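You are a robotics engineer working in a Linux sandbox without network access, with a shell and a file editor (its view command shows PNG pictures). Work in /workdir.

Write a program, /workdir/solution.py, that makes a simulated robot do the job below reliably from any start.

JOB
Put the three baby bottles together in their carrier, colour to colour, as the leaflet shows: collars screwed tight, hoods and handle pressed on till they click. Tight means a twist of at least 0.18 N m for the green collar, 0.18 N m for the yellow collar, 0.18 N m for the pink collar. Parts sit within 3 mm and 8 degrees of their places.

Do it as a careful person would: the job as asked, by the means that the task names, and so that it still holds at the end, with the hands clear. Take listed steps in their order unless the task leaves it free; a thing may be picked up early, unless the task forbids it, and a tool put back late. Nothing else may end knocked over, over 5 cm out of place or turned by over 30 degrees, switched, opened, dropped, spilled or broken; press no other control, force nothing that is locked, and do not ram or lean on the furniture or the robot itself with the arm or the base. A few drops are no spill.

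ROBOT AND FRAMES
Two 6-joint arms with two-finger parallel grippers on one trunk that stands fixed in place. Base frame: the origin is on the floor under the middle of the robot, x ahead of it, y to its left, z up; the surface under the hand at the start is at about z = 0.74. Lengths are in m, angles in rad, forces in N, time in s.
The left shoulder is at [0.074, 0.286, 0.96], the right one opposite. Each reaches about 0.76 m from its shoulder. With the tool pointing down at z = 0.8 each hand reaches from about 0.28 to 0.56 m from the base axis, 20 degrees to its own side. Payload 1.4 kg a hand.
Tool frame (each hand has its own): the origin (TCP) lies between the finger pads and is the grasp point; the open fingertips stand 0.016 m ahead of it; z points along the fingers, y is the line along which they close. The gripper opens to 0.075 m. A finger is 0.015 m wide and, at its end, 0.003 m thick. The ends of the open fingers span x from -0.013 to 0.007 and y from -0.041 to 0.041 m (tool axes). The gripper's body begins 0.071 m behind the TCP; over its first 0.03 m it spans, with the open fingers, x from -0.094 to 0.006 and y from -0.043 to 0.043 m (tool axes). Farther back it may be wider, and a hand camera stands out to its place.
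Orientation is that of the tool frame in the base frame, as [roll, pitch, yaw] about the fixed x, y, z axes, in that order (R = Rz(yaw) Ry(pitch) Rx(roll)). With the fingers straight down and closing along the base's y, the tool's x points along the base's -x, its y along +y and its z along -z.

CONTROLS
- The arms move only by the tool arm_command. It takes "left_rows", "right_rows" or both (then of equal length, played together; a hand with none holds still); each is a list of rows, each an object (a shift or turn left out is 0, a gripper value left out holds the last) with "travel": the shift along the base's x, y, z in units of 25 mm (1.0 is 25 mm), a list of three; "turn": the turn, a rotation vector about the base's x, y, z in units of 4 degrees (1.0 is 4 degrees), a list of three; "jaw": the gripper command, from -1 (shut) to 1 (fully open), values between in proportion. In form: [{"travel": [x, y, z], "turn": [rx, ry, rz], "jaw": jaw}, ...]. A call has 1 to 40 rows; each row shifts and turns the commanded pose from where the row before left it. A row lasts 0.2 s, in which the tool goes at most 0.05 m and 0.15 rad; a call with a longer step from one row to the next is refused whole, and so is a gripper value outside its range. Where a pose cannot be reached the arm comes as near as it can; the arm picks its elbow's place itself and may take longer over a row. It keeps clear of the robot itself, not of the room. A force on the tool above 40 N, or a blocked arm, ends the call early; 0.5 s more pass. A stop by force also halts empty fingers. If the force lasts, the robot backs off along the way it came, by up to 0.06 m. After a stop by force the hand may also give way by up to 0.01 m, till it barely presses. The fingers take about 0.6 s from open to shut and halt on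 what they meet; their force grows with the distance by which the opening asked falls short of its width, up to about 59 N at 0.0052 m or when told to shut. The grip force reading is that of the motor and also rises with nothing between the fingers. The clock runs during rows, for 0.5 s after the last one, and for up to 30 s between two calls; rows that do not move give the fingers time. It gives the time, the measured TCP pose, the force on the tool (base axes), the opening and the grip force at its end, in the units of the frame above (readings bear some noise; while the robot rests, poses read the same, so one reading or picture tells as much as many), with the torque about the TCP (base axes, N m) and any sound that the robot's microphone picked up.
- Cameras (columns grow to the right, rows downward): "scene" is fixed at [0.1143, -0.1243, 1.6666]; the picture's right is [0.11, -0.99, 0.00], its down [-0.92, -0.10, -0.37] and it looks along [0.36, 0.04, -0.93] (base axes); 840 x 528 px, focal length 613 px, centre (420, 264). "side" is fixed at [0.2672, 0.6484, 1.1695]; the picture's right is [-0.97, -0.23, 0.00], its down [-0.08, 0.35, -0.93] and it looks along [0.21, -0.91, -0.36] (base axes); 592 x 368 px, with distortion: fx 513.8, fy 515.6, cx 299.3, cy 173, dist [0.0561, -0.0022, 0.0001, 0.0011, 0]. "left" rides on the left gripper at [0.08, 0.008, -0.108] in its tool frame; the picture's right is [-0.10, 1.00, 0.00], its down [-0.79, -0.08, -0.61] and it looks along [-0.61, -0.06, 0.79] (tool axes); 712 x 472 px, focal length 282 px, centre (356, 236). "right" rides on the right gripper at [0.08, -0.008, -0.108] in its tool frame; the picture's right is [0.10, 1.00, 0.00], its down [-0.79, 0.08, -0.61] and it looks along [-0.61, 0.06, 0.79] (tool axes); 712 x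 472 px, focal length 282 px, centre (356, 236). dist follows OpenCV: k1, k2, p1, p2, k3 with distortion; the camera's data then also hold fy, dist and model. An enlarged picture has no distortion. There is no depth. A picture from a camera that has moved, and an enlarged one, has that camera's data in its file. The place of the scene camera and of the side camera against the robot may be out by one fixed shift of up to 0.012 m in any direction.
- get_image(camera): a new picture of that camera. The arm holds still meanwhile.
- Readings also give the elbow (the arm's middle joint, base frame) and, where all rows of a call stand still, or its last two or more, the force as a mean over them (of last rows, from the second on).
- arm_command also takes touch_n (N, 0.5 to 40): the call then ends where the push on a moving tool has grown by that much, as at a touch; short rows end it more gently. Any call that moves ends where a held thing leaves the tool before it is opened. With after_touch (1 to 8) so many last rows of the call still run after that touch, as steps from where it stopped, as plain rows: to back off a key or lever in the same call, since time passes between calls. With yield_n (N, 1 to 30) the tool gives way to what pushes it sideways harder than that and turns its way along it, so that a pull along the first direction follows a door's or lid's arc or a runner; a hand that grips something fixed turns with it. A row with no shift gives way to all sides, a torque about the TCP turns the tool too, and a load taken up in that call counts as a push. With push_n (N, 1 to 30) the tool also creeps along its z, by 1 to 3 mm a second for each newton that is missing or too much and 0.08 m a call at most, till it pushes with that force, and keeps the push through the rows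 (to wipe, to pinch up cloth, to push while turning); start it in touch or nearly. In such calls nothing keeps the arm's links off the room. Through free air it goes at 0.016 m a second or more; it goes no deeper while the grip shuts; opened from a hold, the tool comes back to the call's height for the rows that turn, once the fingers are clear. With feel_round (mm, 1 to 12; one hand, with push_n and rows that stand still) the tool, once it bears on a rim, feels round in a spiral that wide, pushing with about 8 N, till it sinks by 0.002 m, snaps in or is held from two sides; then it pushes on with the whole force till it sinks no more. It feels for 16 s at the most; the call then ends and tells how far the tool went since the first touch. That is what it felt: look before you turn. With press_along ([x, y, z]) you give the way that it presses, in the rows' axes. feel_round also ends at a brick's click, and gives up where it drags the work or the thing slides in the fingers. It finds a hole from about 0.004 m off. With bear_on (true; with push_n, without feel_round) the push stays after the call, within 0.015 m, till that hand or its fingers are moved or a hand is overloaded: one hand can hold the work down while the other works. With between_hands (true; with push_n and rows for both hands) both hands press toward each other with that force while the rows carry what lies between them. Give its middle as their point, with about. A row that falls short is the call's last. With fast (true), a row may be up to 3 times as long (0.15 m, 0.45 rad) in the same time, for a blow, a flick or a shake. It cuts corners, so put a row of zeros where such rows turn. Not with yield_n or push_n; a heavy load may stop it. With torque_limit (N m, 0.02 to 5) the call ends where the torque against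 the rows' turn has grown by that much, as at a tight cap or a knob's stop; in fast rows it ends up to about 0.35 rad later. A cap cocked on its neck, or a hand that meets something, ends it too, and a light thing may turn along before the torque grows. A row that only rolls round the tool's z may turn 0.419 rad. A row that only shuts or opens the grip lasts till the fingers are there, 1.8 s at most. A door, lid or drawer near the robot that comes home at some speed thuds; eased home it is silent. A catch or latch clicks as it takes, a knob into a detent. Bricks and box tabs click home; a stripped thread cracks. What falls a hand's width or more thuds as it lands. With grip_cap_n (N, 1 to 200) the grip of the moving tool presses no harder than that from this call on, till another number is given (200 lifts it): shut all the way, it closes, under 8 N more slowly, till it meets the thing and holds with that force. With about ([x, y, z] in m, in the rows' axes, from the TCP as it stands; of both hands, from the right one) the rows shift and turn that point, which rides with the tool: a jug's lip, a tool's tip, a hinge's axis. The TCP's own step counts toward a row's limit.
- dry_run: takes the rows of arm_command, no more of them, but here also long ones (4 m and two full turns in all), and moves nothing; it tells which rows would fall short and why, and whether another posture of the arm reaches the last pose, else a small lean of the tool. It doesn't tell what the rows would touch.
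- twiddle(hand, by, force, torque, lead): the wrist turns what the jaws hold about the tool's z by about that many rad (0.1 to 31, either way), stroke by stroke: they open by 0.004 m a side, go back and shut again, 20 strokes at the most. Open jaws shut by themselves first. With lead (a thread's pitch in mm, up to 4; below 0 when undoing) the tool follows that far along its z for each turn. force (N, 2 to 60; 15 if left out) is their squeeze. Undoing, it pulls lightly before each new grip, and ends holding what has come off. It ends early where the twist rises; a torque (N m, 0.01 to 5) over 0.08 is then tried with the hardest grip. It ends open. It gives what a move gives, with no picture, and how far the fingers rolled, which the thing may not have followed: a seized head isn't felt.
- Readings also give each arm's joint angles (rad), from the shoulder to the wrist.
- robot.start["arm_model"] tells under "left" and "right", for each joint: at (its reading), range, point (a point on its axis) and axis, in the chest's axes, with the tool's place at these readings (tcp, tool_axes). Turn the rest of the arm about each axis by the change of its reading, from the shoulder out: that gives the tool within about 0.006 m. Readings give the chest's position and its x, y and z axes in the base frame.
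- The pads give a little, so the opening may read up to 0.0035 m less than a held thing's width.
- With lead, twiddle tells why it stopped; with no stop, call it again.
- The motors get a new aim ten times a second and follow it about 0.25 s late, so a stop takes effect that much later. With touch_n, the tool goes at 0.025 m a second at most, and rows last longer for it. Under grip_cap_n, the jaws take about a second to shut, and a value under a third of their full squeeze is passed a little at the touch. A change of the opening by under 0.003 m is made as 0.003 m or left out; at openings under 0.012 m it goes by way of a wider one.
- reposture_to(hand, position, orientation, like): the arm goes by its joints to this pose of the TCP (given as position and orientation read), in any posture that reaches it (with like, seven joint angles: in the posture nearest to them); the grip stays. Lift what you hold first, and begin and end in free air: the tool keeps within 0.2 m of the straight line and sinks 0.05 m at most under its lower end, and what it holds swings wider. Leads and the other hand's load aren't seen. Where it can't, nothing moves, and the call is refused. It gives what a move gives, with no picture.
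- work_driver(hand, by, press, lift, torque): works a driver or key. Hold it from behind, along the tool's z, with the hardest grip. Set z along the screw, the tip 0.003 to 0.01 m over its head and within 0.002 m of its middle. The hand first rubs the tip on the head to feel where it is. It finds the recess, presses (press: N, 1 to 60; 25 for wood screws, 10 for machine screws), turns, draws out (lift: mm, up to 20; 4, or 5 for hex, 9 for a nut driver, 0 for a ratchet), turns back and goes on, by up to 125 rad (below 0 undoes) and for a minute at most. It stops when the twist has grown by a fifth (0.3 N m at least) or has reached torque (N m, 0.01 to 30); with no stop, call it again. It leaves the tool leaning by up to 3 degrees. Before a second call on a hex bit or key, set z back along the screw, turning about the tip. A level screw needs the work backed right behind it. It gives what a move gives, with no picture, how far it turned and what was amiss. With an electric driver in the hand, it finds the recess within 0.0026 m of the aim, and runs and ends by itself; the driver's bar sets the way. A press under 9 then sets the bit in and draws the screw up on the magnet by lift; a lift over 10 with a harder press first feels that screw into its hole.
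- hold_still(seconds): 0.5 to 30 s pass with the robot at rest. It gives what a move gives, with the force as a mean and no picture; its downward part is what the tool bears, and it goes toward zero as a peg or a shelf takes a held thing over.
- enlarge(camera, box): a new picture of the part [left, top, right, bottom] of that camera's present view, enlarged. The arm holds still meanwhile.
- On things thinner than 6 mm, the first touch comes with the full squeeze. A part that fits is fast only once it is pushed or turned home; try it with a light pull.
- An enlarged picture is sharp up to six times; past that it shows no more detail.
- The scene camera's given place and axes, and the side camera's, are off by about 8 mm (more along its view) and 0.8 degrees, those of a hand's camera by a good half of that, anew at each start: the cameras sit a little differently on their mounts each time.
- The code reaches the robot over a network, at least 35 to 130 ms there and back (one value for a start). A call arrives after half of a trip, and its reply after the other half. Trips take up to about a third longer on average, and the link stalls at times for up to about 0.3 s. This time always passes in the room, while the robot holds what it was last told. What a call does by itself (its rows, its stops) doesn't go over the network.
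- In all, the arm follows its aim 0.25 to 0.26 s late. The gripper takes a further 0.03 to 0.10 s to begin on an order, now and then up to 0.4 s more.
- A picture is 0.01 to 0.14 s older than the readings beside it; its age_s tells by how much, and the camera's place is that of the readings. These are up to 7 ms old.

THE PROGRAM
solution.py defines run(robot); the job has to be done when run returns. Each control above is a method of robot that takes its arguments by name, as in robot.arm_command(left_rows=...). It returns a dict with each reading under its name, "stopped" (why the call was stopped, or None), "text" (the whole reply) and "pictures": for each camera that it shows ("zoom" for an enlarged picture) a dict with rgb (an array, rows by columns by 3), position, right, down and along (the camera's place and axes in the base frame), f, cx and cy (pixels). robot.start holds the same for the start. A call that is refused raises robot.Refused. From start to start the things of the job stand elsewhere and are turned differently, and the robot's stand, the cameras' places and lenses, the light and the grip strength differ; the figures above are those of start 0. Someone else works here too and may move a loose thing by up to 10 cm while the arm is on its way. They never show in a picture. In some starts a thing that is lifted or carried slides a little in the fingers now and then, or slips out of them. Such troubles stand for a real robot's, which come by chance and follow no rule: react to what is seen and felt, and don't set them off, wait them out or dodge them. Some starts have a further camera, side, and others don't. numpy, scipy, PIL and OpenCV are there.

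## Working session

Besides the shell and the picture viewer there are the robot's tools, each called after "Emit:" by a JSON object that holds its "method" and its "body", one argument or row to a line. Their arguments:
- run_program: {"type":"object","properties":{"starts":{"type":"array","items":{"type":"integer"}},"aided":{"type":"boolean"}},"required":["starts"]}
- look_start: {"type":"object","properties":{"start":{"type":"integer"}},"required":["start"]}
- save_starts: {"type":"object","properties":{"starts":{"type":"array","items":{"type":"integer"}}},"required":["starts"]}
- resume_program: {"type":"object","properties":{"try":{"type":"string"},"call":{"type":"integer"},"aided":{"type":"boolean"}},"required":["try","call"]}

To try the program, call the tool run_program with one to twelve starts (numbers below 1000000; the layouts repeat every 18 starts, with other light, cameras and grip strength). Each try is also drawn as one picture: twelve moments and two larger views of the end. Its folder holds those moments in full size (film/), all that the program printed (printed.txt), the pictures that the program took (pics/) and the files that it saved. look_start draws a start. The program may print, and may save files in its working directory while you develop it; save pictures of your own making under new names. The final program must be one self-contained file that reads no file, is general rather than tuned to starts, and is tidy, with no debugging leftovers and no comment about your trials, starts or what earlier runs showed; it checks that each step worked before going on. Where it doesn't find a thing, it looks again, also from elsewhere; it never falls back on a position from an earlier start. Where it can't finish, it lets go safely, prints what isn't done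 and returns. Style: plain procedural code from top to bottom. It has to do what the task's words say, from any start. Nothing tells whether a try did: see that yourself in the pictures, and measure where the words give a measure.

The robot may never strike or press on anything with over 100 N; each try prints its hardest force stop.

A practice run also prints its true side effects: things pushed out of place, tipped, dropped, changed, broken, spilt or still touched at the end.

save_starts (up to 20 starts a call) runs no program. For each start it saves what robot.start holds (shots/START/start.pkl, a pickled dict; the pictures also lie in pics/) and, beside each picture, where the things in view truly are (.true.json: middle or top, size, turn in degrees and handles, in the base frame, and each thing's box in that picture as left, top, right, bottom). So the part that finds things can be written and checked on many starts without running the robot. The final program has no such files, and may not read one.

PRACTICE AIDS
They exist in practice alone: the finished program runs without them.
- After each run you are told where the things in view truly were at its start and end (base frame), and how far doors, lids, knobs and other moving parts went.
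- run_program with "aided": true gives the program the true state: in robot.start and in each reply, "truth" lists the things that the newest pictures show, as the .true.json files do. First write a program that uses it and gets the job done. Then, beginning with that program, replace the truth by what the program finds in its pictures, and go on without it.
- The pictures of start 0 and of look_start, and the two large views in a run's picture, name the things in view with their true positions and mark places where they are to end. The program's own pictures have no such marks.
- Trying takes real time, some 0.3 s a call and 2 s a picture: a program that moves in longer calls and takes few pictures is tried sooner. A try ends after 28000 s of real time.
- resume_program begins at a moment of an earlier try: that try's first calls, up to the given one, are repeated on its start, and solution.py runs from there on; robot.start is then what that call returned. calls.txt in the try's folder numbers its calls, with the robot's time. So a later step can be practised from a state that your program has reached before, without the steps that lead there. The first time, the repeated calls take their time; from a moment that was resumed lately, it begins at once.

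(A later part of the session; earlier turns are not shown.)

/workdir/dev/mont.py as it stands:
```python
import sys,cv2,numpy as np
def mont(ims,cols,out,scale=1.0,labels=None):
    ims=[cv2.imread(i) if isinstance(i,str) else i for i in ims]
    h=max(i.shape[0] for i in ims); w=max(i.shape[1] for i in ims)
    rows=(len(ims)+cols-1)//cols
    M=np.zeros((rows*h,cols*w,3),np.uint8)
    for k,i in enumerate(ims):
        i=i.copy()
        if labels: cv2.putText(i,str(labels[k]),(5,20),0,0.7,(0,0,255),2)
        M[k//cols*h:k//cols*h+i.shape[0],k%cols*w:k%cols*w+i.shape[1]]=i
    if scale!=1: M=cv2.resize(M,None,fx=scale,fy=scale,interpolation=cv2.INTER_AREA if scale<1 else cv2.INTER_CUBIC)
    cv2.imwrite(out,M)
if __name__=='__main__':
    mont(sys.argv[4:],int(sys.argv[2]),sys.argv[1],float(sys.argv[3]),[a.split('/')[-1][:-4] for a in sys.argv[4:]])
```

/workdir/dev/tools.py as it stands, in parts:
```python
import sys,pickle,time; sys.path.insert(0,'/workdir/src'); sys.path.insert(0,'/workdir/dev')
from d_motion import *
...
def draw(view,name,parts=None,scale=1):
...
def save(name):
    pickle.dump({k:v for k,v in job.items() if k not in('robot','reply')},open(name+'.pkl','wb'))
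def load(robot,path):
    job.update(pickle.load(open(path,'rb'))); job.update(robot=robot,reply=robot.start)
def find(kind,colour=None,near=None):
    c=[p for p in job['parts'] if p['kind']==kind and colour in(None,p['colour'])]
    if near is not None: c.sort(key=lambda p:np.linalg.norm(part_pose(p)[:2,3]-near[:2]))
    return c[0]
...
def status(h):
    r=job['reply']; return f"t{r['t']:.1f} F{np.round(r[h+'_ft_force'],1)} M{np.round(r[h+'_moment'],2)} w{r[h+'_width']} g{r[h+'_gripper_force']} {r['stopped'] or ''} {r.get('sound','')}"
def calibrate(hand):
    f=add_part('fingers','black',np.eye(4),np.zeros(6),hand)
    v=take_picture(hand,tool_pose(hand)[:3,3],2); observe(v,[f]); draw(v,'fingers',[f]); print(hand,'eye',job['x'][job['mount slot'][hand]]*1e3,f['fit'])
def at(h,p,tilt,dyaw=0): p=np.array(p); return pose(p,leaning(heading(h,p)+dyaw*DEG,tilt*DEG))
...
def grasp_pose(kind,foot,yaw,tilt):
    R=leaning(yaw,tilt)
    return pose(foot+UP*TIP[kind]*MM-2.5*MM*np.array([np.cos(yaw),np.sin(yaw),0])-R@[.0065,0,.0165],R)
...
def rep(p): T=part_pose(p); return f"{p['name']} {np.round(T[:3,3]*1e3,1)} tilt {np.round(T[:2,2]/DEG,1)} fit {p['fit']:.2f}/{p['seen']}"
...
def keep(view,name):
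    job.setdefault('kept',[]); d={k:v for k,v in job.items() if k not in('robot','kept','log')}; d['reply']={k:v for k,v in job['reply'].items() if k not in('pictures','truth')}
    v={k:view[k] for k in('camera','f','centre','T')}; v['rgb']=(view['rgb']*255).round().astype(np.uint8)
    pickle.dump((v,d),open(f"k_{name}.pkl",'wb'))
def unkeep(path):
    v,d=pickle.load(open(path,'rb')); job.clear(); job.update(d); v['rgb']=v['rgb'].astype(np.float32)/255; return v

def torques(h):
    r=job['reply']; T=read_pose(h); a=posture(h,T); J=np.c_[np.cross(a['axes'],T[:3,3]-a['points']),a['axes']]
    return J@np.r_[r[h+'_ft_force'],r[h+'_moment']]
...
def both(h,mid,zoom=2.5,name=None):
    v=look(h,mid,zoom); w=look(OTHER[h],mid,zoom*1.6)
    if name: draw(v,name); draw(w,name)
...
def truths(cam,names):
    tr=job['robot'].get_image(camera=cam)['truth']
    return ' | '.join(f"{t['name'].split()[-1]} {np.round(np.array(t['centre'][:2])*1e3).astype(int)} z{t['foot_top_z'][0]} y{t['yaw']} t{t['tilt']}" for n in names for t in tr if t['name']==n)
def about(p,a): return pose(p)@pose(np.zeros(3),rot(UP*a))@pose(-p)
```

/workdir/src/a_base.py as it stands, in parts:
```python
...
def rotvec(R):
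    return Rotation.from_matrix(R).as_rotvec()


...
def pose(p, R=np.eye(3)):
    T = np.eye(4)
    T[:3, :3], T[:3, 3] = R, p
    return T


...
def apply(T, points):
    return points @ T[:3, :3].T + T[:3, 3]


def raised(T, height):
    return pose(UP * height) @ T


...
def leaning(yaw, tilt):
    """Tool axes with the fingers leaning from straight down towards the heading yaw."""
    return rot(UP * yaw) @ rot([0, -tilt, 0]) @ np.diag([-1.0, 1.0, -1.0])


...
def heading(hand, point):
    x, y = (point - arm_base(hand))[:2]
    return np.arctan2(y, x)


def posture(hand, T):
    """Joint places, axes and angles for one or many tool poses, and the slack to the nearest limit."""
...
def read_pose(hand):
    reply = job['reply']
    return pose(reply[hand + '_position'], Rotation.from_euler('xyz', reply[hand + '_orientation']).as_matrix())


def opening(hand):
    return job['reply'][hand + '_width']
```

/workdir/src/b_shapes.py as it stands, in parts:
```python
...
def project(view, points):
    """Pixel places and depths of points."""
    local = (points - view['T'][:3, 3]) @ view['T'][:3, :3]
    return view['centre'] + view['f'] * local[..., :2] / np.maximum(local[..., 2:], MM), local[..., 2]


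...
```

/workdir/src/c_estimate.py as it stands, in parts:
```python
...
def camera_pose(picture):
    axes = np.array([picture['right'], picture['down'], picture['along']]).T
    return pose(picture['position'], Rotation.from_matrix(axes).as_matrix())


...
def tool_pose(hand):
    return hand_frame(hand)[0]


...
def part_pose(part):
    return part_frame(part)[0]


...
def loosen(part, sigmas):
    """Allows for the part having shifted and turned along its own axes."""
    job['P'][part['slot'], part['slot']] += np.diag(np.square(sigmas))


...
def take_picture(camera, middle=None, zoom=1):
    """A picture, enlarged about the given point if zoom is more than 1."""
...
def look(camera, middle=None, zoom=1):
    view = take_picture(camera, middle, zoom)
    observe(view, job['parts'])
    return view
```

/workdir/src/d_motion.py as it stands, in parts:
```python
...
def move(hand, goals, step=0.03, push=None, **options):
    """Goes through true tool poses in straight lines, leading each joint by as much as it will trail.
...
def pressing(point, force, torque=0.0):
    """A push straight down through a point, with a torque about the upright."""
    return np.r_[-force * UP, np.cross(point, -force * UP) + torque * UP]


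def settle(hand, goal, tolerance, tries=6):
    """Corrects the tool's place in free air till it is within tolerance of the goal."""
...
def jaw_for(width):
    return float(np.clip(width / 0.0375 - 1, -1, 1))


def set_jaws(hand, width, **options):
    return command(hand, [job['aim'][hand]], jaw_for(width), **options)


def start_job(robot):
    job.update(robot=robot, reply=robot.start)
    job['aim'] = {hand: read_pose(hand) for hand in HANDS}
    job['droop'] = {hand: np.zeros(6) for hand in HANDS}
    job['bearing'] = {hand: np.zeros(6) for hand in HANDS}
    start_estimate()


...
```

```bash
cd /workdir; cat > solution.py <<'EOF'
import sys; sys.path.insert(0,'/workdir/dev')
from tools import *
def run(robot):
    load(robot,'/workdir/runs/022_start14/s4.pkl'); job['n']=300
    h='left'; b=find('bottle','green'); c=find('collar','green'); names=['green collar','green baby bottle','bottle carrier']
    o='right'; move(o,[pose([-.04,-.05,0])@tool_pose(o)])
    print(truths(o,names))
    for k,F in enumerate((5,8,12,12,16,16,20,20)):
        foot=part_pose(c)[:3,3]; y0=heading(h,foot)
        G=lambda a: grasp_pose('collar',part_pose(c)[:3,3],y0+a*DEG,25*DEG)
        move(h,[G(a) for a in (range(0,41,10) if k==0 else range(-40,41,10))],jaw=jaw_for(.06)); both(h,foot+UP*.01,2.5); settle(h,G(40),.0015,3)
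        set_jaws(h,0,grip_cap_n=30); T=tool_pose(h); 
        move(h,[T],push=pressing(foot,F))
        print('F',F,status(h),truths(o,names))
        for a0 in (0,40):
            move(h,[raised(about(foot,-a*DEG)@T,-a/360*.003) for a in range(a0+5,a0+41,5)],push=pressing(foot,F)); print('  ',status(h),truths(o,names))
        move(h,[raised(about(foot,-80*DEG)@T,-.001)]); print('  ',status(h),truths(o,names))
        set_jaws(h,.06); loosen(c,[.001,.001,.001,.01,.01,0]); loosen(b,[.001,.001,0,0,0,0]);both(h,foot+UP*.01,2.5,'stroke'); print(rep(c))
        save(f's5_{k}')
EOF
```

```text
(no output)
```

Emit:
{"method": "resume_program", "body": {
  "try": "022_start14",
  "call": 315,
  "aided": true
}}

```text
start 14: the program ran to its end; ended at 426 s after 132 calls; force stops 0; side effects: none; picture: runs/024_start14/film.png
truly, at the start (base frame, m): bottle carrier middle [0.482, 0.045, 0.753], turned -90.0 degrees; green baby bottle middle [0.507, 0.219, 0.796], turned -77.0 degrees; vent insert middle [0.314, 0.021, 0.749], turned 17.0 degrees; bottle teat middle [0.299, 0.11, 0.758], turned 38.0 degrees; yellow baby bottle middle [0.42, 0.273, 0.796], turned -113.0 degrees; vent insert middle [0.217, 0.057, 0.749], turned 160.0 degrees; bottle teat middle [0.285, 0.287, 0.758], turned 87.0 degrees; pink baby bottle middle [0.295, 0.196, 0.796], turned -144.0 degrees; vent insert middle [0.414, -0.161, 0.749], turned -56.0 degrees; bottle teat middle [0.38, 0.104, 0.758], turned 17.0 degrees; green collar middle [0.366, -0.057, 0.749], turned 76.0 degrees; green hood middle [0.51, -0.124, 0.763], turned 103.0 degrees; yellow collar middle [0.376, 0.173, 0.749], turned 90.0 degrees; yellow hood middle [0.306, -0.174, 0.763], turned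 180.0 degrees; pink collar middle [0.584, 0.127, 0.749], turned 86.0 degrees; pink hood middle [0.279, -0.042, 0.763], turned -74.0 degrees
truly, at the end (base frame, m): bottle carrier middle [0.481, 0.046, 0.753], turned -90.0 degrees; green baby bottle middle [0.461, 0.121, 0.803], turned -104.0 degrees; bottle teat middle [0.461, 0.045, 0.877], turned 44.0 degrees; yellow baby bottle middle [0.461, 0.045, 0.803], turned -131.0 degrees; vent insert middle [0.217, 0.057, 0.749], turned 160.0 degrees; bottle teat middle [0.285, 0.287, 0.758], turned 87.0 degrees; pink baby bottle middle [0.461, -0.031, 0.803], turned -135.0 degrees; vent insert middle [0.414, -0.161, 0.749], turned -56.0 degrees; bottle teat middle [0.461, 0.12, 0.879], turned -20.0 degrees; green collar middle [0.461, 0.121, 0.859], turned 170.0 degrees; green hood middle [0.51, -0.124, 0.763], turned 103.0 degrees; yellow collar middle [0.376, 0.173, 0.749], turned 90.0 degrees; yellow hood middle [0.306, -0.174, 0.763], turned 180.0 degrees; pink collar middle [0.584, 0.127, 0.749], turned 86.0 degrees; pink hood middle [0.279, -0.042, 0.763], turned -74.0 degrees; carrier handle middle [0.527, -0.202, 0.828], turned -128.0 degrees
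r [481  46] z0.74 y-90.0 t0
   t377.7 F[ 7.8 -1.6  0.2] M[0.16 0.03 0.01] w0.0442 g28.0   collar [462 121] z0.852 y48.0 t0 | bottle [461 121] z0.747 y-102.0 t0 | carrier [481  46] z0.74 y-90.0 t0
green collar [461.5 121.2 852.2] tilt [-0.2  0.3] fit 0.75/85
F 16 t387.3 F[-2.5  2.9 14.2] M[ 0.   -0.13 -0.17] w0.0437 g27.9   collar [461 121] z0.851 y48.0 t0 | bottle [461 121] z0.747 y-101.0 t0 | carrier [481  46] z0.74 y-90.0 t0
   t389.5 F[ 0.7 -0.7 13.6] M[0.14 0.05 0.12] w0.0437 g28.4   collar [461 121] z0.851 y9.0 t0 | bottle [461 121] z0.747 y-102.0 t0 | carrier [481  46] z0.74 y-90.0 t0
   t391.8 F[-3.9  1.1 13.8] M[ 0.14 -0.25  0.11] w0.0437 g27.6   collar [461 121] z0.851 y-31.0 t0 | bottle [461 121] z0.747 y-102.0 t0 | carrier [481  46] z0.74 y-90.0 t0
   t392.8 F[ 0.1  0.  -0.7] M[0.15 0.04 0.02] w0.0437 g27.7   collar [462 122] z0.851 y-31.0 t1 | bottle [462 121] z0.747 y-102.0 t1 | carrier [481  46] z0.74 y-90.0 t0
green collar [461.8 121.  851.6] tilt [-0.1  0.3] fit 0.75/99
F 20 t403.5 F[ 2.3 -1.1 19.9] M[ 0.08  0.03 -0.06] w0.0442 g28.4   collar [461 121] z0.851 y-31.0 t0 | bottle [461 121] z0.747 y-102.0 t0 | carrier [481  46] z0.74 y-90.0 t0
   t405.7 F[ 2.7 -1.6 17.7] M[ 0.03 -0.09  0.13] w0.0442 g28.0   collar [461 121] z0.85 y-70.0 t0 | bottle [461 121] z0.747 y-102.0 t0 | carrier [481  46] z0.74 y-90.0 t0
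   t407.9 F[-2.4  0.6 19.2] M[ 0.03 -0.21  0.11] w0.0442 g28.3   collar [461 121] z0.85 y-111.0 t0 | bottle [461 121] z0.747 y-103.0 t0 | carrier [481  46] z0.74 y-90.0 t0
   t409.1 F[ 6.4 -3.3  0.5] M[0.21 0.05 0.12] w0.0442 g27.6   collar [461 121] z0.85 y-111.0 t0 | bottle [461 121] z0.747 y-103.0 t0 | carrier [481  46] z0.74 y-90.0 t0
green collar [461.4 121.1 850.9] tilt [-0.3  0.2] fit 0.92/86
F 20 t418.8 F[-2.   2.4 17.8] M[-0.05 -0.08 -0.13] w0.0437 g27.5   collar [461 121] z0.85 y-110.0 t0 | bottle [461 121] z0.747 y-103.0 t0 | carrier [481  46] z0.74 y-90.0 t0
   t421.1 F[ 2.6 -1.2 17.1] M[ 0.09 -0.12  0.11] w0.0437 g27.3   collar [460 121] z0.85 y-150.0 t0 | bottle [461 121] z0.747 y-103.0 t0 | carrier [481  46] z0.74 y-90.0 t0
   t423.3 F[-2.5 -0.1 17.5] M[ 0.07 -0.25  0.08] w0.0437 g27.5   collar [461 121] z0.849 y170.0 t0 | bottle [461 121] z0.747 y-104.0 t0 | carrier [481  46] z0.74 y-90.0 t0
   t424.5 F[ 1.6 -0.3 -1.6] M[ 0.11 -0.04  0.01] w0.0437 g27.1   collar [461 122] z0.85 y170.0 t1 | bottle [461 121] z0.747 y-104.0 t1 | carrier [481  46] z0.74 y-90.0 t0
green collar [461.3 121.1 850.2] tilt [-0.2  0.2] fit 0.80/84
```

```bash
cd /workdir; head -24 runs/024_start14/printed.txt | sed 's/ | carrier/ |c/'
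```

```text
collar [462 122] z0.855 y86.0 t0 | bottle [462 122] z0.747 y-81.0 t0 |c [481  46] z0.74 y-90.0 t0
F 5 t309.8 F[-4.8  3.3  2.9] M[-0.02 -0.05 -0.01] w0.0442 g28.4   collar [461 122] z0.855 y86.0 t0 | bottle [461 122] z0.747 y-81.0 t0 |c [481  46] z0.74 y-90.0 t0
   t312.1 F[ 2.9 -1.8  4. ] M[ 0.07 -0.05  0.12] w0.0442 g28.3   collar [461 122] z0.855 y47.0 t0 | bottle [461 122] z0.747 y-88.0 t0 |c [481  46] z0.74 y-90.0 t0
   t314.3 F[-6.1  2.5  2.9] M[ 0.08 -0.17  0.13] w0.0442 g28.6   collar [462 122] z0.854 y7.0 t1 | bottle [462 122] z0.747 y-96.0 t1 |c [481  46] z0.74 y-90.0 t0
   t315.1 F[ 3.9 -1.3 -0.4] M[ 0.1  -0.03  0.06] w0.0442 g28.1   collar [463 122] z0.854 y6.0 t1 | bottle [462 121] z0.747 y-96.0 t1 |c [481  46] z0.74 y-90.0 t0
green collar [461.4 121.5 854.7] tilt [-0.3  0.3] fit 0.79/115
F 8 t325.4 F[-6.4  3.1  6.4] M[ 0.02 -0.17  0.01] w0.0437 g27.7   collar [461 122] z0.854 y7.0 t0 | bottle [461 121] z0.747 y-96.0 t0 |c [481  46] z0.74 y-90.0 t0
   t327.7 F[ 2.6 -1.7  6.8] M[ 0.08 -0.07  0.15] w0.0437 g27.6   collar [461 121] z0.854 y-33.0 t0 | bottle [461 121] z0.747 y-97.0 t0 |c [481  46] z0.74 y-90.0 t0
   t329.9 F[-5.4  0.4  6.8] M[ 0.02 -0.21  0.12] w0.0437 g28.2   collar [462 121] z0.853 y-73.0 t1 | bottle [461 121] z0.747 y-98.0 t1 |c [481  46] z0.74 y-90.0 t0
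   t330.9 F[0.2 1.1 0.7] M[ 0.09 -0.02  0.08] w0.0437 g27.4   collar [462 121] z0.854 y-73.0 t1 | bottle [462 121] z0.747 y-98.0 t1 |c [481  46] z0.74 y-90.0 t0
green collar [461.2 121.5 854.2] tilt [-0.3  0.3] fit 0.88/96
F 12 t340.7 F[-3.   1.9  9.8] M[-0.1  -0.04  0.01] w0.0442 g26.7   collar [461 121] z0.854 y-73.0 t0 | bottle [461 121] z0.747 y-98.0 t0 |c [481  46] z0.74 y-90.0 t0
   t342.9 F[ 1.5 -1.5 10.4] M[0.03 0.03 0.15] w0.0442 g27.0   collar [461 121] z0.853 y-113.0 t0 | bottle [461 121] z0.747 y-99.0 t0 |c [481  46] z0.74 y-90.0 t0
   t345.3 F[-5.9  1.1 10.1] M[ 0.04 -0.2   0.1 ] w0.0442 g26.8   collar [461 121] z0.853 y-153.0 t0 | bottle [461 121] z0.747 y-99.0 t0 |c [481  46] z0.74 y-90.0 t0
   t346.6 F[ 7.7 -2.6 -0.4] M[0.08 0.05 0.03] w0.0442 g26.2   collar [462 122] z0.853 y-153.0 t0 | bottle [462 121] z0.747 y-100.0 t0 |c [481  46] z0.74 y-90.0 t0
green collar [461.5 121.1 853.6] tilt [-0.2  0.3] fit 0.79/99
F 12 t356.4 F[-0.7 -0.4  9.6] M[-0.04 -0.05 -0.03] w0.0435 g26.9   collar [461 121] z0.853 y-153.0 t0 | bottle [461 121] z0.747 y-99.0 t0 |c [481  46] z0.74 y-90.0 t0
   t358.8 F[-0.3 -1.2  9.2] M[0.02 0.05 0.19] w0.0435 g26.7   collar [461 121] z0.853 y168.0 t0 | bottle [461 121] z0.747 y-100.0 t0 |c [481  46] z0.74 y-90.0 t0
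   t361.0 F[-2.5  1.  11.1] M[ 0.   -0.04  0.08] w0.0435 g26.5   collar [461 121] z0.852 y128.0 t0 | bottle [461 121] z0.747 y-101.0 t0 |c [481  46] z0.74 y-90.0 t0
   t362.1 F[-5.2  1.3 -2.7] M[ 0.02 -0.06  0.07] w0.0435 g27.3   collar [462 121] z0.853 y127.0 t0 | bottle [461 121] z0.748 y-101.0 t0 |c [481  46] z0.74 y-90.0 t0
green collar [461.6 121.1 852.9] tilt [-0.2  0.3] fit 0.79/111
F 16 t372.1 F[-3.7  2.4 13.9] M[-0.13 -0.14 -0.08] w0.0442 g28.5   collar [461 120] z0.852 y127.0 t1 | bottle [461 121] z0.747 y-101.0 t1 |c [481  46] z0.74 y-90.0 t0
   t374.3 F[ 1.4 -1.2 13.9] M[ 0.05 -0.05  0.13] w0.0442 g28.6   collar [461 121] z0.852 y88.0 t0 | bottle [461 121] z0.747 y-101.0 t0 |c [481  46] z0.74 y-90.0 t0
   t376.5 F[-1.5 -0.1 13.2] M[ 0.14 -0.23  0.18] w0.0442 g28.1   collar [461 121] z0.851 y48.0 t0 | bottle [461 121] z0.747 y-101.0 t0 |c [481  46] z0.74 y-90.0 t0
```

```bash
cd /workdir; cat > solution.py <<'EOF'
import sys; sys.path.insert(0,'/workdir/dev')
from tools import *
def run(robot):
    load(robot,'/workdir/runs/024_start14/s5_7.pkl'); job['n']=400
    h='left'; b=find('bottle','green'); c=find('collar','green'); names=['green collar','green baby bottle','bottle carrier']
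    o='right'
    for k,F in enumerate((12,12,12,18,24,30)):
        foot=part_pose(c)[:3,3]; y0=heading(h,foot)
        G=lambda a: grasp_pose('collar',part_pose(c)[:3,3],y0+a*DEG,25*DEG)
        move(h,[G(a) for a in range(-40,41,10)],jaw=jaw_for(.06)); both(h,foot+UP*.01,2.5); settle(h,G(40),.0015,3)
        set_jaws(h,0,grip_cap_n=40); T=tool_pose(h); 
        move(h,[T],push=pressing(foot,F))
        print('F',F,status(h),truths(o,names))
        for a0 in range(0,80,20):
            move(h,[raised(about(foot,-a*DEG)@T,-a/360*.003) for a in range(a0+5,a0+21,5)],push=pressing(foot,F)); r=job['reply']
            print('  Mz %.2f'%(r[h+'_moment'][2]+np.cross(tool_pose(h)[:3,3]-foot,r[h+'_ft_force'])[2]),torques(h)[3:],'lag %.0f'%(1e3*rotvec(read_pose(h)[:3,:3]@job['aim'][h][:3,:3].T)[2]),status(h),truths(o,names))
        move(h,[tool_pose(h)]); print('  ',status(h),truths(o,names))
        set_jaws(h,.06); loosen(c,[.001,.001,.001,.01,.01,0]); loosen(b,[.001,.001,0,0,0,0]);both(h,foot+UP*.01,2.5,'stroke'); print(rep(c))
        save(f's6_{k}')
EOF
```

```text
(no output)
```

Emit:
{"method": "resume_program", "body": {
  "try": "024_start14",
  "call": 447,
  "aided": true
}}

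```text
start 14: the program ran to its end; ended at 528 s after 120 calls; force stops 0; side effects: none; picture: runs/025_start14/film.png
truly, at the start (base frame, m): bottle carrier middle [0.482, 0.045, 0.753], turned -90.0 degrees; green baby bottle middle [0.507, 0.219, 0.796], turned -77.0 degrees; vent insert middle [0.314, 0.021, 0.749], turned 17.0 degrees; bottle teat middle [0.299, 0.11, 0.758], turned 38.0 degrees; yellow baby bottle middle [0.42, 0.273, 0.796], turned -113.0 degrees; vent insert middle [0.217, 0.057, 0.749], turned 160.0 degrees; bottle teat middle [0.285, 0.287, 0.758], turned 87.0 degrees; pink baby bottle middle [0.295, 0.196, 0.796], turned -144.0 degrees; vent insert middle [0.414, -0.161, 0.749], turned -56.0 degrees; bottle teat middle [0.38, 0.104, 0.758], turned 17.0 degrees; green collar middle [0.366, -0.057, 0.749], turned 76.0 degrees; green hood middle [0.51, -0.124, 0.763], turned 103.0 degrees; yellow collar middle [0.376, 0.173, 0.749], turned 90.0 degrees; yellow hood middle [0.306, -0.174, 0.763], turned 180.0 degrees; pink collar middle [0.584, 0.127, 0.749], turned 86.0 degrees; pink hood middle [0.279, -0.042, 0.763], turned -74.0 degrees
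truly, at the end (base frame, m): bottle carrier middle [0.478, 0.047, 0.753], turned -90.0 degrees; green baby bottle middle [0.457, 0.123, 0.803], turned -16.0 degrees; bottle teat middle [0.458, 0.046, 0.877], turned 44.0 degrees; yellow baby bottle middle [0.459, 0.046, 0.803], turned -130.0 degrees; vent insert middle [0.217, 0.057, 0.749], turned 160.0 degrees; bottle teat middle [0.285, 0.287, 0.758], turned 87.0 degrees; pink baby bottle middle [0.459, -0.03, 0.803], turned -135.0 degrees; vent insert middle [0.414, -0.161, 0.749], turned -56.0 degrees; bottle teat middle [0.457, 0.123, 0.879], turned 66.0 degrees; green collar middle [0.457, 0.123, 0.858], turned 60.0 degrees; green hood middle [0.51, -0.124, 0.763], turned 103.0 degrees; yellow collar middle [0.376, 0.173, 0.749], turned 90.0 degrees; yellow hood middle [0.306, -0.174, 0.763], turned 180.0 degrees; pink collar middle [0.584, 0.127, 0.749], turned 86.0 degrees; pink hood middle [0.279, -0.042, 0.763], turned -74.0 degrees; carrier handle middle [0.527, -0.202, 0.828], turned -128.0 degrees
0
green collar [460.3 121.4 848.8] tilt [-0.1  0.4] fit 0.85/97
F 24 t500.6 F[-1.5  2.3 21.4] M[-0.18 -0.24  0.05] w0.0439 g36.6   collar [458 122] z0.847 y-145.0 t0 | bottle [458 122] z0.746 y139.0 t0 | carrier [480  46] z0.74 y-89.0 t0
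  Mz 0.23 [-1.93  0.09 -0.29] lag 24 t502.1 F[ 2.4 -2.2 20.2] M[ 0.05 -0.12  0.22] w0.0439 g36.9   collar [459 121] z0.847 y-164.0 t0 | bottle [459 121] z0.746 y120.0 t0 | carrier [480  46] z0.74 y-89.0 t0
  Mz 0.19 [-1.62 -0.03 -0.18] lag 19 t503.7 F[ 0.7 -0.8 21.4] M[ 0.02 -0.18  0.19] w0.0439 g37.0   collar [459 122] z0.847 y176.0 t0 | bottle [459 122] z0.746 y100.0 t0 | carrier [479  46] z0.74 y-89.0 t0
  Mz 0.26 [-0.89 -0.23 -0.2 ] lag 9 t505.3 F[-2.5  0.  22.7] M[ 0.09 -0.36  0.24] w0.0439 g36.6   collar [459 123] z0.847 y156.0 t0 | bottle [459 123] z0.746 y80.0 t0 | carrier [479  46] z0.74 y-89.0 t0
  Mz 0.27 [-0.74 -0.63 -0.21] lag 5 t506.9 F[-2.8 -1.1 23. ] M[ 0.07 -0.4   0.24] w0.0439 g36.7   collar [459 123] z0.847 y136.0 t0 | bottle [459 123] z0.746 y60.0 t0 | carrier [479  46] z0.74 y-90.0 t0
   t508.1 F[-7.9  2.   3.3] M[ 0.06 -0.06  0.15] w0.0439 g36.3   collar [460 123] z0.848 y135.0 t0 | bottle [459 123] z0.747 y60.0 t0 | carrier [479  46] z0.74 y-90.0 t0
green collar [460.1 122.2 848.7] tilt [-0.1  0.6] fit 0.82/79
F 30 t518.7 F[ 5.  -2.6 26.9] M[0.09 0.01 0.03] w0.0437 g39.5   collar [457 122] z0.847 y136.0 t0 | bottle [458 122] z0.746 y60.0 t0 | carrier [479  46] z0.74 y-89.0 t0
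  Mz 0.24 [-2.6   0.01 -0.33] lag 28 t520.1 F[ 3.7 -4.  25. ] M[ 0.11 -0.21  0.21] w0.0437 g39.1   collar [457 122] z0.847 y118.0 t0 | bottle [457 122] z0.746 y42.0 t0 | carrier [479  46] z0.74 y-89.0 t0
  Mz 0.23 [-2.37 -0.24 -0.26] lag 21 t521.7 F[ 3.  -3.6 23.8] M[ 0.08 -0.16  0.21] w0.0437 g39.6   collar [457 122] z0.847 y98.0 t0 | bottle [457 122] z0.746 y22.0 t0 | carrier [479  46] z0.74 y-89.0 t0
  Mz 0.21 [-0.93 -0.39 -0.21] lag 13 t523.3 F[-2.1 -0.4 24.4] M[ 0.02 -0.27  0.19] w0.0437 g38.6   collar [457 123] z0.847 y79.0 t0 | bottle [457 123] z0.746 y3.0 t0 | carrier [478  46] z0.74 y-89.0 t0
  Mz 0.23 [-1.06 -0.61 -0.18] lag 8 t525.0 F[-0.5 -1.4 25.6] M[ 0.12 -0.26  0.21] w0.0435 g38.7   collar [457 123] z0.847 y60.0 t0 | bottle [457 123] z0.746 y-15.0 t0 | carrier [478  47] z0.74 y-90.0 t0
   t526.2 F[-6.9  1.4  2.1] M[ 0.01 -0.12  0.05] w0.0435 g38.4   collar [458 123] z0.848 y60.0 t0 | bottle [458 123] z0.747 y-16.0 t0 | carrier [478  47] z0.74 y-90.0 t0
green collar [460.1 122.  849.3] tilt [-0.4  0.5] fit 0.80/93
```

```bash
cd /workdir; head -30 runs/025_start14/printed.txt | sed 's/ | carrier/ |c/'
```

```text
F 12 t433.5 F[ 2.7 -1.  12.4] M[ 0.   -0.04  0.02] w0.0439 g37.2   collar [462 121] z0.849 y171.0 t0 | bottle [461 121] z0.747 y-104.0 t0 |c [481  46] z0.74 y-90.0 t0
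  Mz 0.12 [-1.29  0.04 -0.19] lag 16 t434.9 F[ 2.2 -1.1 11.2] M[-0.06 -0.02  0.12] w0.0439 g36.7   collar [461 120] z0.849 y151.0 t1 | bottle [461 121] z0.747 y-104.0 t1 |c [481  46] z0.74 y-90.0 t0
  Mz 0.18 [-0.45 -0.17 -0.21] lag 12 t436.6 F[-1.7 -0.4 11.1] M[-0.03 -0.08  0.17] w0.0439 g36.6   collar [461 121] z0.849 y131.0 t0 | bottle [461 121] z0.747 y-105.0 t0 |c [481  46] z0.74 y-90.0 t0
  Mz 0.14 [ 0.36 -0.26 -0.2 ] lag 5 t438.0 F[-4.6  0.9  9.7] M[-0.04 -0.17  0.13] w0.0439 g36.6   collar [461 120] z0.849 y111.0 t0 | bottle [461 121] z0.747 y-105.0 t0 |c [481  46] z0.74 y-90.0 t0
  Mz 0.15 [ 0.76 -0.35 -0.25] lag -7 t439.4 F[-5.9  1.  10.6] M[ 0.06 -0.2   0.13] w0.0439 g37.4   collar [462 120] z0.849 y91.0 t1 | bottle [461 121] z0.747 y-106.0 t1 |c [481  46] z0.74 y-90.0 t0
   t440.4 F[-1.4  0.9  1. ] M[-0.03 -0.06  0.  ] w0.0439 g37.1   collar [462 120] z0.849 y91.0 t1 | bottle [462 121] z0.747 y-106.0 t1 |c [481  46] z0.74 y-90.0 t0
green collar [461.8 121.  849.5] tilt [-0.2  0.2] fit 0.75/99
F 12 t450.1 F[-2.4  3.   9.3] M[-0.03 -0.07 -0.1 ] w0.0437 g39.9   collar [461 120] z0.849 y91.0 t0 | bottle [461 121] z0.747 y-106.0 t0 |c [481  46] z0.74 y-90.0 t0
  Mz 0.08 [-1.49 -0.07 -0.17] lag 17 t451.5 F[ 3.  -2.3 10.5] M[0.   0.01 0.07] w0.0437 g39.4   collar [461 120] z0.849 y72.0 t1 | bottle [461 120] z0.747 y-106.0 t1 |c [481  46] z0.74 y-90.0 t0
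  Mz 0.11 [-1.26 -0.07 -0.13] lag 15 t452.9 F[ 2.3 -1.4 10.2] M[0.   0.02 0.11] w0.0437 g39.9   collar [461 120] z0.849 y52.0 t0 | bottle [461 121] z0.747 y-107.0 t0 |c [481  46] z0.74 y-90.0 t0
  Mz 0.11 [-0.41 -0.23 -0.12] lag 5 t454.4 F[-1.8  0.  11.4] M[-0.01 -0.13  0.1 ] w0.0437 g39.8   collar [462 121] z0.848 y32.0 t0 | bottle [461 121] z0.747 y-112.0 t0 |c [481  46] z0.74 y-90.0 t0
  Mz 0.19 [ 0.03 -0.22 -0.16] lag 1 t455.8 F[-3.2 -0.2 10.4] M[ 0.17 -0.26  0.17] w0.0437 g39.6   collar [461 121] z0.848 y12.0 t0 | bottle [461 121] z0.747 y-117.0 t0 |c [481  46] z0.74 y-90.0 t0
   t457.0 F[ 3.9 -0.9  0.8] M[0.1  0.06 0.02] w0.0437 g39.8   collar [462 121] z0.849 y12.0 t1 | bottle [461 121] z0.747 y-118.0 t1 |c [481  46] z0.74 y-90.0 t0
green collar [460.6 121.4 848.9] tilt [-0.2  0.3] fit 0.82/95
F 12 t466.6 F[-1.5  2.   9.6] M[-0.01 -0.1  -0.04] w0.0439 g39.6   collar [460 121] z0.848 y12.0 t0 | bottle [460 121] z0.747 y-117.0 t0 |c [480  46] z0.74 y-90.0 t0
  Mz 0.16 [-2.06  0.04 -0.26] lag 13 t468.1 F[ 5.6 -2.9 10.4] M[0.02 0.04 0.15] w0.0439 g39.2   collar [460 121] z0.848 y-7.0 t0 | bottle [460 121] z0.746 y-120.0 t0 |c [480  46] z0.74 y-90.0 t0
  Mz 0.14 [-0.58 -0.16 -0.15] lag 10 t469.5 F[-1.  -1.2  8.7] M[ 0.03 -0.18  0.13] w0.0439 g39.4   collar [460 122] z0.848 y-27.0 t0 | bottle [460 122] z0.746 y-122.0 t0 |c [480  46] z0.74 y-90.0 t0
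  Mz 0.20 [ 0.39 -0.33 -0.23] lag 2 t471.0 F[-5.6  0.4 11.3] M[ 0.02 -0.29  0.17] w0.0439 g39.6   collar [461 122] z0.847 y-47.0 t1 | bottle [461 122] z0.746 y-127.0 t1 |c [480  46] z0.74 y-90.0 t0
  Mz 0.21 [-0.43 -0.3  -0.16] lag 2 t472.4 F[-1.6 -0.3 12.3] M[ 0.02 -0.24  0.2 ] w0.0439 g39.6   collar [462 122] z0.847 y-67.0 t1 | bottle [461 122] z0.746 y-143.0 t1 |c [480  46] z0.74 y-90.0 t0
   t473.4 F[-0.6 -0.5 -0.6] M[ 0.03 -0.07  0.  ] w0.0439 g39.4   collar [462 122] z0.849 y-67.0 t1 | bottle [461 122] z0.747 y-143.0 t1 |c [480  46] z0.74 y-90.0 t0
green collar [461.2 121.5 849. ] tilt [-0.2  0.3] fit 0.80/93
F 18 t483.4 F[-0.3  1.8 15.3] M[0.02 0.05 0.02] w0.0437 g36.0   collar [460 122] z0.847 y-67.0 t0 | bottle [460 122] z0.746 y-143.0 t0 |c [480  46] z0.74 y-90.0 t0
  Mz 0.18 [-0.82 -0.06 -0.21] lag 15 t484.8 F[-0.7 -1.4 13.9] M[ 0.07 -0.09  0.17] w0.0437 g36.3   collar [459 121] z0.847 y-86.0 t0 | bottle [459 121] z0.746 y-162.0 t0 |c [480  46] z0.74 y-90.0 t0
  Mz 0.29 [-1.68 -0.1  -0.29] lag 16 t486.3 F[ 2.5 -2.7 16.4] M[0.16 0.03 0.28] w0.0437 g36.0   collar [459 122] z0.847 y-105.0 t0 | bottle [459 122] z0.746 y179.0 t0 |c [480  46] z0.74 y-90.0 t0
  Mz 0.21 [-0.7  -0.39 -0.21] lag 5 t487.9 F[-2.5 -1.3 17.5] M[ 0.1  -0.26  0.19] w0.0437 g36.3   collar [460 123] z0.847 y-125.0 t0 | bottle [460 123] z0.746 y159.0 t0 |c [480  46] z0.74 y-90.0 t0
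  Mz 0.15 [-0.07 -0.6  -0.19] lag 0 t489.5 F[-3.8 -1.3 14.9] M[ 0.11 -0.26  0.12] w0.0437 g36.2   collar [460 123] z0.847 y-145.0 t0 | bottle [460 122] z0.746 y139.0 t0 |c [480  46] z0.74 y-90.0 t0
   t490.5 F[-8.7  2.  -1. ] M[-0.01 -0.1   0.01] w0.0437 g35.8   collar [461 122] z0.849 y-145.0 t0 | bottle [461 121] z0.747 y139.0 t0 |c [480  46] z0.74 y-90.0 t0
green collar [460.3 121.4 848.8] tilt [-0.1  0.4] fit 0.85/97
F 24 t500.6 F[-1.5  2.3 21.4] M[-0.18 -0.24  0.05] w0.0439 g36.6   collar [458 122] z0.847 y-145.0 t0 | bottle [458 122] z0.746 y139.0 t0 |c [480  46] z0.74 y-89.0 t0
  Mz 0.23 [-1.93  0.09 -0.29] lag 24 t502.1 F[ 2.4 -2.2 20.2] M[ 0.05 -0.12  0.22] w0.0439 g36.9   collar [459 121] z0.847 y-164.0 t0 | bottle [459 121] z0.746 y120.0 t0 |c [480  46] z0.74 y-89.0 t0
```

```bash
cd /workdir; cat > solution.py <<'EOF'
import sys; sys.path.insert(0,'/workdir/dev')
from tools import *
def run(robot):
    load(robot,'/workdir/runs/025_start14/s6_5.pkl'); job['n']=500
    h='left'; b=find('bottle','green'); c=find('collar','green'); names=['green collar','green baby bottle','bottle carrier']
    o='right'; car=find('carrier'); prev=-40
    for k,(F,L,dirn) in enumerate(((20,0,0),(20,4,0),(20,7,0),(20,4,-90),(20,7,-90),(12,5,0))):
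        for p in (c,b,car,find('bottle','pink'),find('bottle','yellow')): loosen(p,[.003,.003,0,0,0,.01*(p is car)])
        both(h,part_pose(c)[:3,3],1.5)
        foot=part_pose(c)[:3,3]; y0=heading(h,foot)
        G=lambda a: grasp_pose('collar',part_pose(c)[:3,3],y0+a*DEG,25*DEG)
        move(h,[G(a) for a in range(prev,41,10)],jaw=jaw_for(.06)); both(h,foot+UP*.01,2.5); settle(h,G(40),.0015,3); prev=0
        set_jaws(h,0,grip_cap_n=45); T=tool_pose(h); foot=part_pose(c)[:3,3]
        u=np.array([np.cos(dirn*DEG),np.sin(dirn*DEG),0]); base=foot-UP*.102
        Ln=pose(base)@pose(np.zeros(3),rot(np.cross(UP,u)*4*DEG*(L>0)))@pose(-base); Ln[2,3]+=.0015*(L>0)
        f=-F*UP+L*u; pt=apply(Ln,foot); w=np.r_[f,np.cross(pt,f)]
        move(h,[T],push=pressing(foot,8)); move(h,[Ln@T],.004,push=w*.5); move(h,[Ln@T],push=w)
        print('F',F,L,dirn,status(h),truths(o,names))
        ms=[]
        for a0 in range(0,40,5):
            move(h,[Ln@about(foot,-(a0+5)*DEG)@T],push=w); r=job['reply']
            ms.append((r[h+'_moment']+np.cross(tool_pose(h)[:3,3]-pt,r[h+'_ft_force']))@Ln[:3,2])
        print('  Mz',np.array(ms),'%.3f'%np.mean(ms[2:]),status(h),truths(o,names))
        draw(look(o,foot-UP*.04,2),'lean')
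        move(h,[about(foot,-40*DEG)@T],.004,push=pressing(foot,8)); move(h,[about(foot,-40*DEG)@T])
        set_jaws(h,.06)
EOF
```

```text
(no output)
```

Emit:
{"method": "resume_program", "body": {
  "try": "025_start14",
  "call": 567,
  "aided": true
}}

```text
start 14: the program ran to its end; ended at 652 s after 146 calls; force stops 0; side effects: none; picture: runs/026_start14/film.png
truly, at the start (base frame, m): bottle carrier middle [0.482, 0.045, 0.753], turned -90.0 degrees; green baby bottle middle [0.507, 0.219, 0.796], turned -77.0 degrees; vent insert middle [0.314, 0.021, 0.749], turned 17.0 degrees; bottle teat middle [0.299, 0.11, 0.758], turned 38.0 degrees; yellow baby bottle middle [0.42, 0.273, 0.796], turned -113.0 degrees; vent insert middle [0.217, 0.057, 0.749], turned 160.0 degrees; bottle teat middle [0.285, 0.287, 0.758], turned 87.0 degrees; pink baby bottle middle [0.295, 0.196, 0.796], turned -144.0 degrees; vent insert middle [0.414, -0.161, 0.749], turned -56.0 degrees; bottle teat middle [0.38, 0.104, 0.758], turned 17.0 degrees; green collar middle [0.366, -0.057, 0.749], turned 76.0 degrees; green hood middle [0.51, -0.124, 0.763], turned 103.0 degrees; yellow collar middle [0.376, 0.173, 0.749], turned 90.0 degrees; yellow hood middle [0.306, -0.174, 0.763], turned 180.0 degrees; pink collar middle [0.584, 0.127, 0.749], turned 86.0 degrees; pink hood middle [0.279, -0.042, 0.763], turned -74.0 degrees
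truly, at the end (base frame, m): bottle carrier middle [0.491, 0.045, 0.753], turned -95.0 degrees; green baby bottle middle [0.478, 0.122, 0.803], turned 107.0 degrees; bottle teat middle [0.471, 0.047, 0.877], turned 38.0 degrees; yellow baby bottle middle [0.471, 0.047, 0.803], turned -136.0 degrees; vent insert middle [0.217, 0.057, 0.749], turned 160.0 degrees; bottle teat middle [0.285, 0.287, 0.758], turned 87.0 degrees; pink baby bottle middle [0.464, -0.028, 0.803], turned -140.0 degrees; vent insert middle [0.414, -0.161, 0.749], turned -56.0 degrees; bottle teat middle [0.477, 0.122, 0.879], turned -170.0 degrees; green collar middle [0.478, 0.122, 0.858], turned -177.0 degrees; green hood middle [0.51, -0.124, 0.763], turned 103.0 degrees; yellow collar middle [0.376, 0.173, 0.749], turned 90.0 degrees; yellow hood middle [0.306, -0.174, 0.763], turned 180.0 degrees; pink collar middle [0.584, 0.127, 0.749], turned 86.0 degrees; pink hood middle [0.279, -0.042, 0.763], turned -74.0 degrees; carrier handle middle [0.527, -0.202, 0.828], turned -128.0 degrees
F 20 0 0 t539.1 F[-2.4  1.  14.3] M[ 0.16 -0.24  0.02] w0.0439 g49.3   collar [456 123] z0.847 y60.0 t0 | bottle [456 123] z0.746 y-15.0 t0 | carrier [477  47] z0.74 y-89.0 t0
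  Mz [0.26 0.28 0.22 0.2  0.19 0.21 0.22 0.22] 0.211 t546.4 F[ 1.  -1.5 17. ] M[ 0.2  -0.27  0.21] w0.0439 g49.5   collar [456 123] z0.847 y21.0 t0 | bottle [456 123] z0.746 y-54.0 t0 | carrier [477  47] z0.74 y-89.0 t0
F 20 4 0 t559.0 F[-1.8 -1.5 16.4] M[ 0.09 -0.01  0.08] w0.0437 g50.0   collar [464 121] z0.846 y21.0 t4 | bottle [460 122] z0.745 y-55.0 t4 | carrier [477  47] z0.74 y-89.0 t0
  Mz [0.2  0.18 0.22 0.32 0.23 0.24 0.19 0.25] 0.242 t566.3 F[-1.7 -1.8 16.2] M[0.11 0.03 0.22] w0.0437 g49.6   collar [465 123] z0.847 y-18.0 t4 | bottle [461 123] z0.746 y-93.0 t4 | carrier [477  47] z0.74 y-90.0 t0
F 20 7 0 t579.3 F[-6.9  0.5 16.4] M[0.09 0.17 0.07] w0.0435 g49.6   collar [467 121] z0.847 y-18.0 t4 | bottle [464 122] z0.746 y-94.0 t4 | carrier [480  46] z0.74 y-90.0 t0
  Mz [0.1  0.17 0.16 0.18 0.15 0.13 0.14 0.08] 0.141 t587.0 F[-1.  -2.3 11.2] M[-0.08 -0.08  0.12] w0.0432 g49.7   collar [488 123] z0.847 y-57.0 t0 | bottle [488 123] z0.746 y-132.0 t0 | carrier [498  45] z0.74 y-97.0 t0
F 20 4 -90 t601.3 F[ 1.8  2.  15.1] M[ 0.22 -0.2   0.02] w0.0437 g50.1   collar [465 116] z0.846 y-58.0 t4 | bottle [465 121] z0.745 y-134.0 t4 | carrier [482  48] z0.74 y-92.0 t0
  Mz [0.22 0.23 0.28 0.25 0.27 0.25 0.27 0.25] 0.262 t608.8 F[ 1.8  1.1 17.2] M[ 0.19 -0.15  0.26] w0.0437 g50.0   collar [465 117] z0.847 y-97.0 t4 | bottle [465 121] z0.746 y-172.0 t4 | carrier [482  47] z0.74 y-92.0 t0
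F 20 7 -90 t621.9 F[-0.6  7.4 16. ] M[ 0.42 -0.11  0.03] w0.0439 g49.6   collar [465 116] z0.847 y-98.0 t5 | bottle [465 120] z0.746 y-174.0 t5 | carrier [482  47] z0.74 y-92.0 t0
  Mz [0.2  0.23 0.3  0.25 0.29 0.21 0.27 0.23] 0.256 t628.4 F[ 2.3  3.  16.4] M[ 0.45 -0.11  0.24] w0.0439 g50.4   collar [465 116] z0.846 y-137.0 t4 | bottle [465 120] z0.745 y148.0 t4 | carrier [482  46] z0.74 y-92.0 t0
F 12 5 0 t641.2 F[-1.4 -1.7  6.1] M[0.08 0.14 0.02] w0.0439 g50.2   collar [476 120] z0.847 y-137.0 t3 | bottle [473 121] z0.746 y147.0 t3 | carrier [485  44] z0.74 y-93.0 t0
  Mz [0.11 0.08 0.11 0.16 0.14 0.12 0.11 0.08] 0.118 t648.5 F[-0.1 -1.6  7.4] M[0.01 0.01 0.09] w0.0439 g49.9   collar [486 122] z0.847 y-176.0 t2 | bottle [484 123] z0.746 y108.0 t2 | carrier [493  44] z0.74 y-96.0 t0
```

```bash
cd /workdir; cat > solution.py <<'EOF'
import sys; sys.path.insert(0,'/workdir/dev')
from tools import *
def run(robot):
    start_job(robot)
    for h in HANDS:
        move(h,[raised(tool_pose(h),.05),at(h,[.33,.42*SIDE[h],1.05],60)]); calibrate(h)
    move('right',[pose([.42,-.27,1.0],leaning(60*DEG,50*DEG))])
    for i,(p,yaw,tilt,w) in enumerate((([.52,.05,1.0],-30,70,.075),([.52,.05,1.0],-30,70,.046),([.42,.02,1.0],-30,20,.046),([.45,0,1.0],-100,50,.046),([.45,.05,1.0],30,50,.046))):
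        move('left',[pose(p,leaning(yaw*DEG,tilt*DEG))],jaw=jaw_for(w))
        for cam,z in (('right',1.3),('scene',2),('side',1.2)):
            if cam=='side':
                pic=robot.enlarge(camera='side',box=[0,0,592,368])['pictures']['zoom']
                v={'camera':cam,'T':camera_pose(pic),'rgb':pic['rgb'].astype(np.float32)/255,'f':pic['f'],'centre':np.array([pic['cx'],pic['cy']])-.5}
            else: v=take_picture(cam,tool_pose('left')[:3,3]+UP*.05,z)
            keep(v,f'{i}{cam}')
EOF
```

```text
(no output)
```

Emit:
{"method": "run_program", "body": {
  "starts": [0],
  "aided": true
}}

```text
start 0: the program ran to its end; ended at 26 s after 28 calls; force stops 0; side effects: none; picture: runs/027_start0/film.png
truly, at the start (base frame, m): bottle carrier middle [0.541, -0.102, 0.753], turned -91.0 degrees; green baby bottle middle [0.564, 0.07, 0.796], turned 32.0 degrees; vent insert middle [0.27, -0.057, 0.749], turned 95.0 degrees; bottle teat middle [0.403, 0.004, 0.758], turned 17.0 degrees; yellow baby bottle middle [0.419, 0.123, 0.796], turned 146.0 degrees; vent insert middle [0.299, -0.263, 0.749], turned 97.0 degrees; bottle teat middle [0.339, 0.101, 0.758], turned -174.0 degrees; pink baby bottle middle [0.655, 0.108, 0.796], turned -172.0 degrees; vent insert middle [0.641, -0.209, 0.749], turned 138.0 degrees; bottle teat middle [0.636, -0.132, 0.758], turned -140.0 degrees; green collar middle [0.323, 0.011, 0.749], turned -106.0 degrees; green hood middle [0.628, -0.334, 0.763], turned -98.0 degrees; yellow collar middle [0.379, -0.071, 0.749], turned 63.0 degrees; yellow hood middle [0.482, -0.278, 0.763], turned 141.0 degrees; pink collar middle [0.397, -0.252, 0.749], turned -83.0 degrees; pink hood middle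 [0.302, -0.17, 0.763], turned -168.0 degrees
truly, at the end (base frame, m): bottle carrier middle [0.541, -0.102, 0.753], turned -91.0 degrees; green baby bottle middle [0.564, 0.07, 0.796], turned 32.0 degrees; vent insert middle [0.27, -0.057, 0.749], turned 95.0 degrees; bottle teat middle [0.403, 0.004, 0.758], turned 17.0 degrees; yellow baby bottle middle [0.419, 0.123, 0.796], turned 146.0 degrees; vent insert middle [0.299, -0.263, 0.749], turned 97.0 degrees; bottle teat middle [0.339, 0.101, 0.758], turned -174.0 degrees; pink baby bottle middle [0.655, 0.108, 0.796], turned -172.0 degrees; vent insert middle [0.641, -0.209, 0.749], turned 138.0 degrees; bottle teat middle [0.636, -0.132, 0.758], turned -140.0 degrees; green collar middle [0.323, 0.011, 0.749], turned -106.0 degrees; green hood middle [0.628, -0.334, 0.763], turned -98.0 degrees; yellow collar middle [0.379, -0.071, 0.749], turned 63.0 degrees; yellow hood middle [0.482, -0.278, 0.763], turned 141.0 degrees; pink collar middle [0.397, -0.252, 0.749], turned -83.0 degrees; pink hood middle [0.302, -0.17, 0.763], turned -168.0 degrees
left eye [ 6.09 -2.74 -3.39 -2.05  3.67  3.07] 1.0
right eye [ 3.37 -1.75  5.11 -0.63  1.27  0.64] 0.9803921568627451
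```

```bash
cd /workdir; cat > dev/handview.py <<'EOF'
from tools import *
from mont import mont
import itertools
def wire(im,v,T,pts,col):
    H=ConvexHull(pts); U=project(v,apply(T,pts))[0]
    h2=ConvexHull(U)
    cv2.polylines(im,[(U[h2.vertices]*8).astype(np.int32)],True,col,1,cv2.LINE_AA,3)
def box(x,y,z): return np.array(list(itertools.product(x,y,z)),float)*MM
def cyl(x,r,z): a=np.linspace(0,2*np.pi,16,endpoint=False); return np.array([(x+r*np.cos(t),r*np.sin(t),zz) for t in a for zz in z])*MM
fs=[]
for name in sys.argv[2:]:
    v=unkeep(f'/workdir/runs/{sys.argv[1]}/k_{name}.pkl'); im=np.ascontiguousarray((v['rgb'][:,:,::-1]**.6*255).astype(np.uint8))
    T=tool_pose('left'); w=opening('left')
    for s in (-1,1):
        for i in range(len(FINGER_SLICES)-1):
            wire(im,v,T,np.array([(x,s*(w/2+y),z) for z,back,thick in FINGER_SLICES[i:i+2] for x in (back,6.5*MM) for y in (0,thick)]),(0,0,255))
    wire(im,v,T,box((-94,6),(-43,43),(-71,-101)),(0,255,0)); wire(im,v,T,cyl(-44,30,(-101,-166)),(255,255,0)); wire(im,v,T,box((71,99),(-6,22),(-106,-134)),(255,0,255))
    arm=posture('left',T); U=project(v,arm['points'])[0]; cv2.polylines(im,[U.astype(np.int32)],False,(0,255,255),1)
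    f=f'/tmp/h{name}.png'; cv2.imwrite(f,im); fs.append(f)
mont(fs,2,'/workdir/view/a.png',1.0)
EOF
cd dev; python3 handview.py 027_start0 0right 1right 2right 3right 2scene 2side
```

```text
(no output)
```

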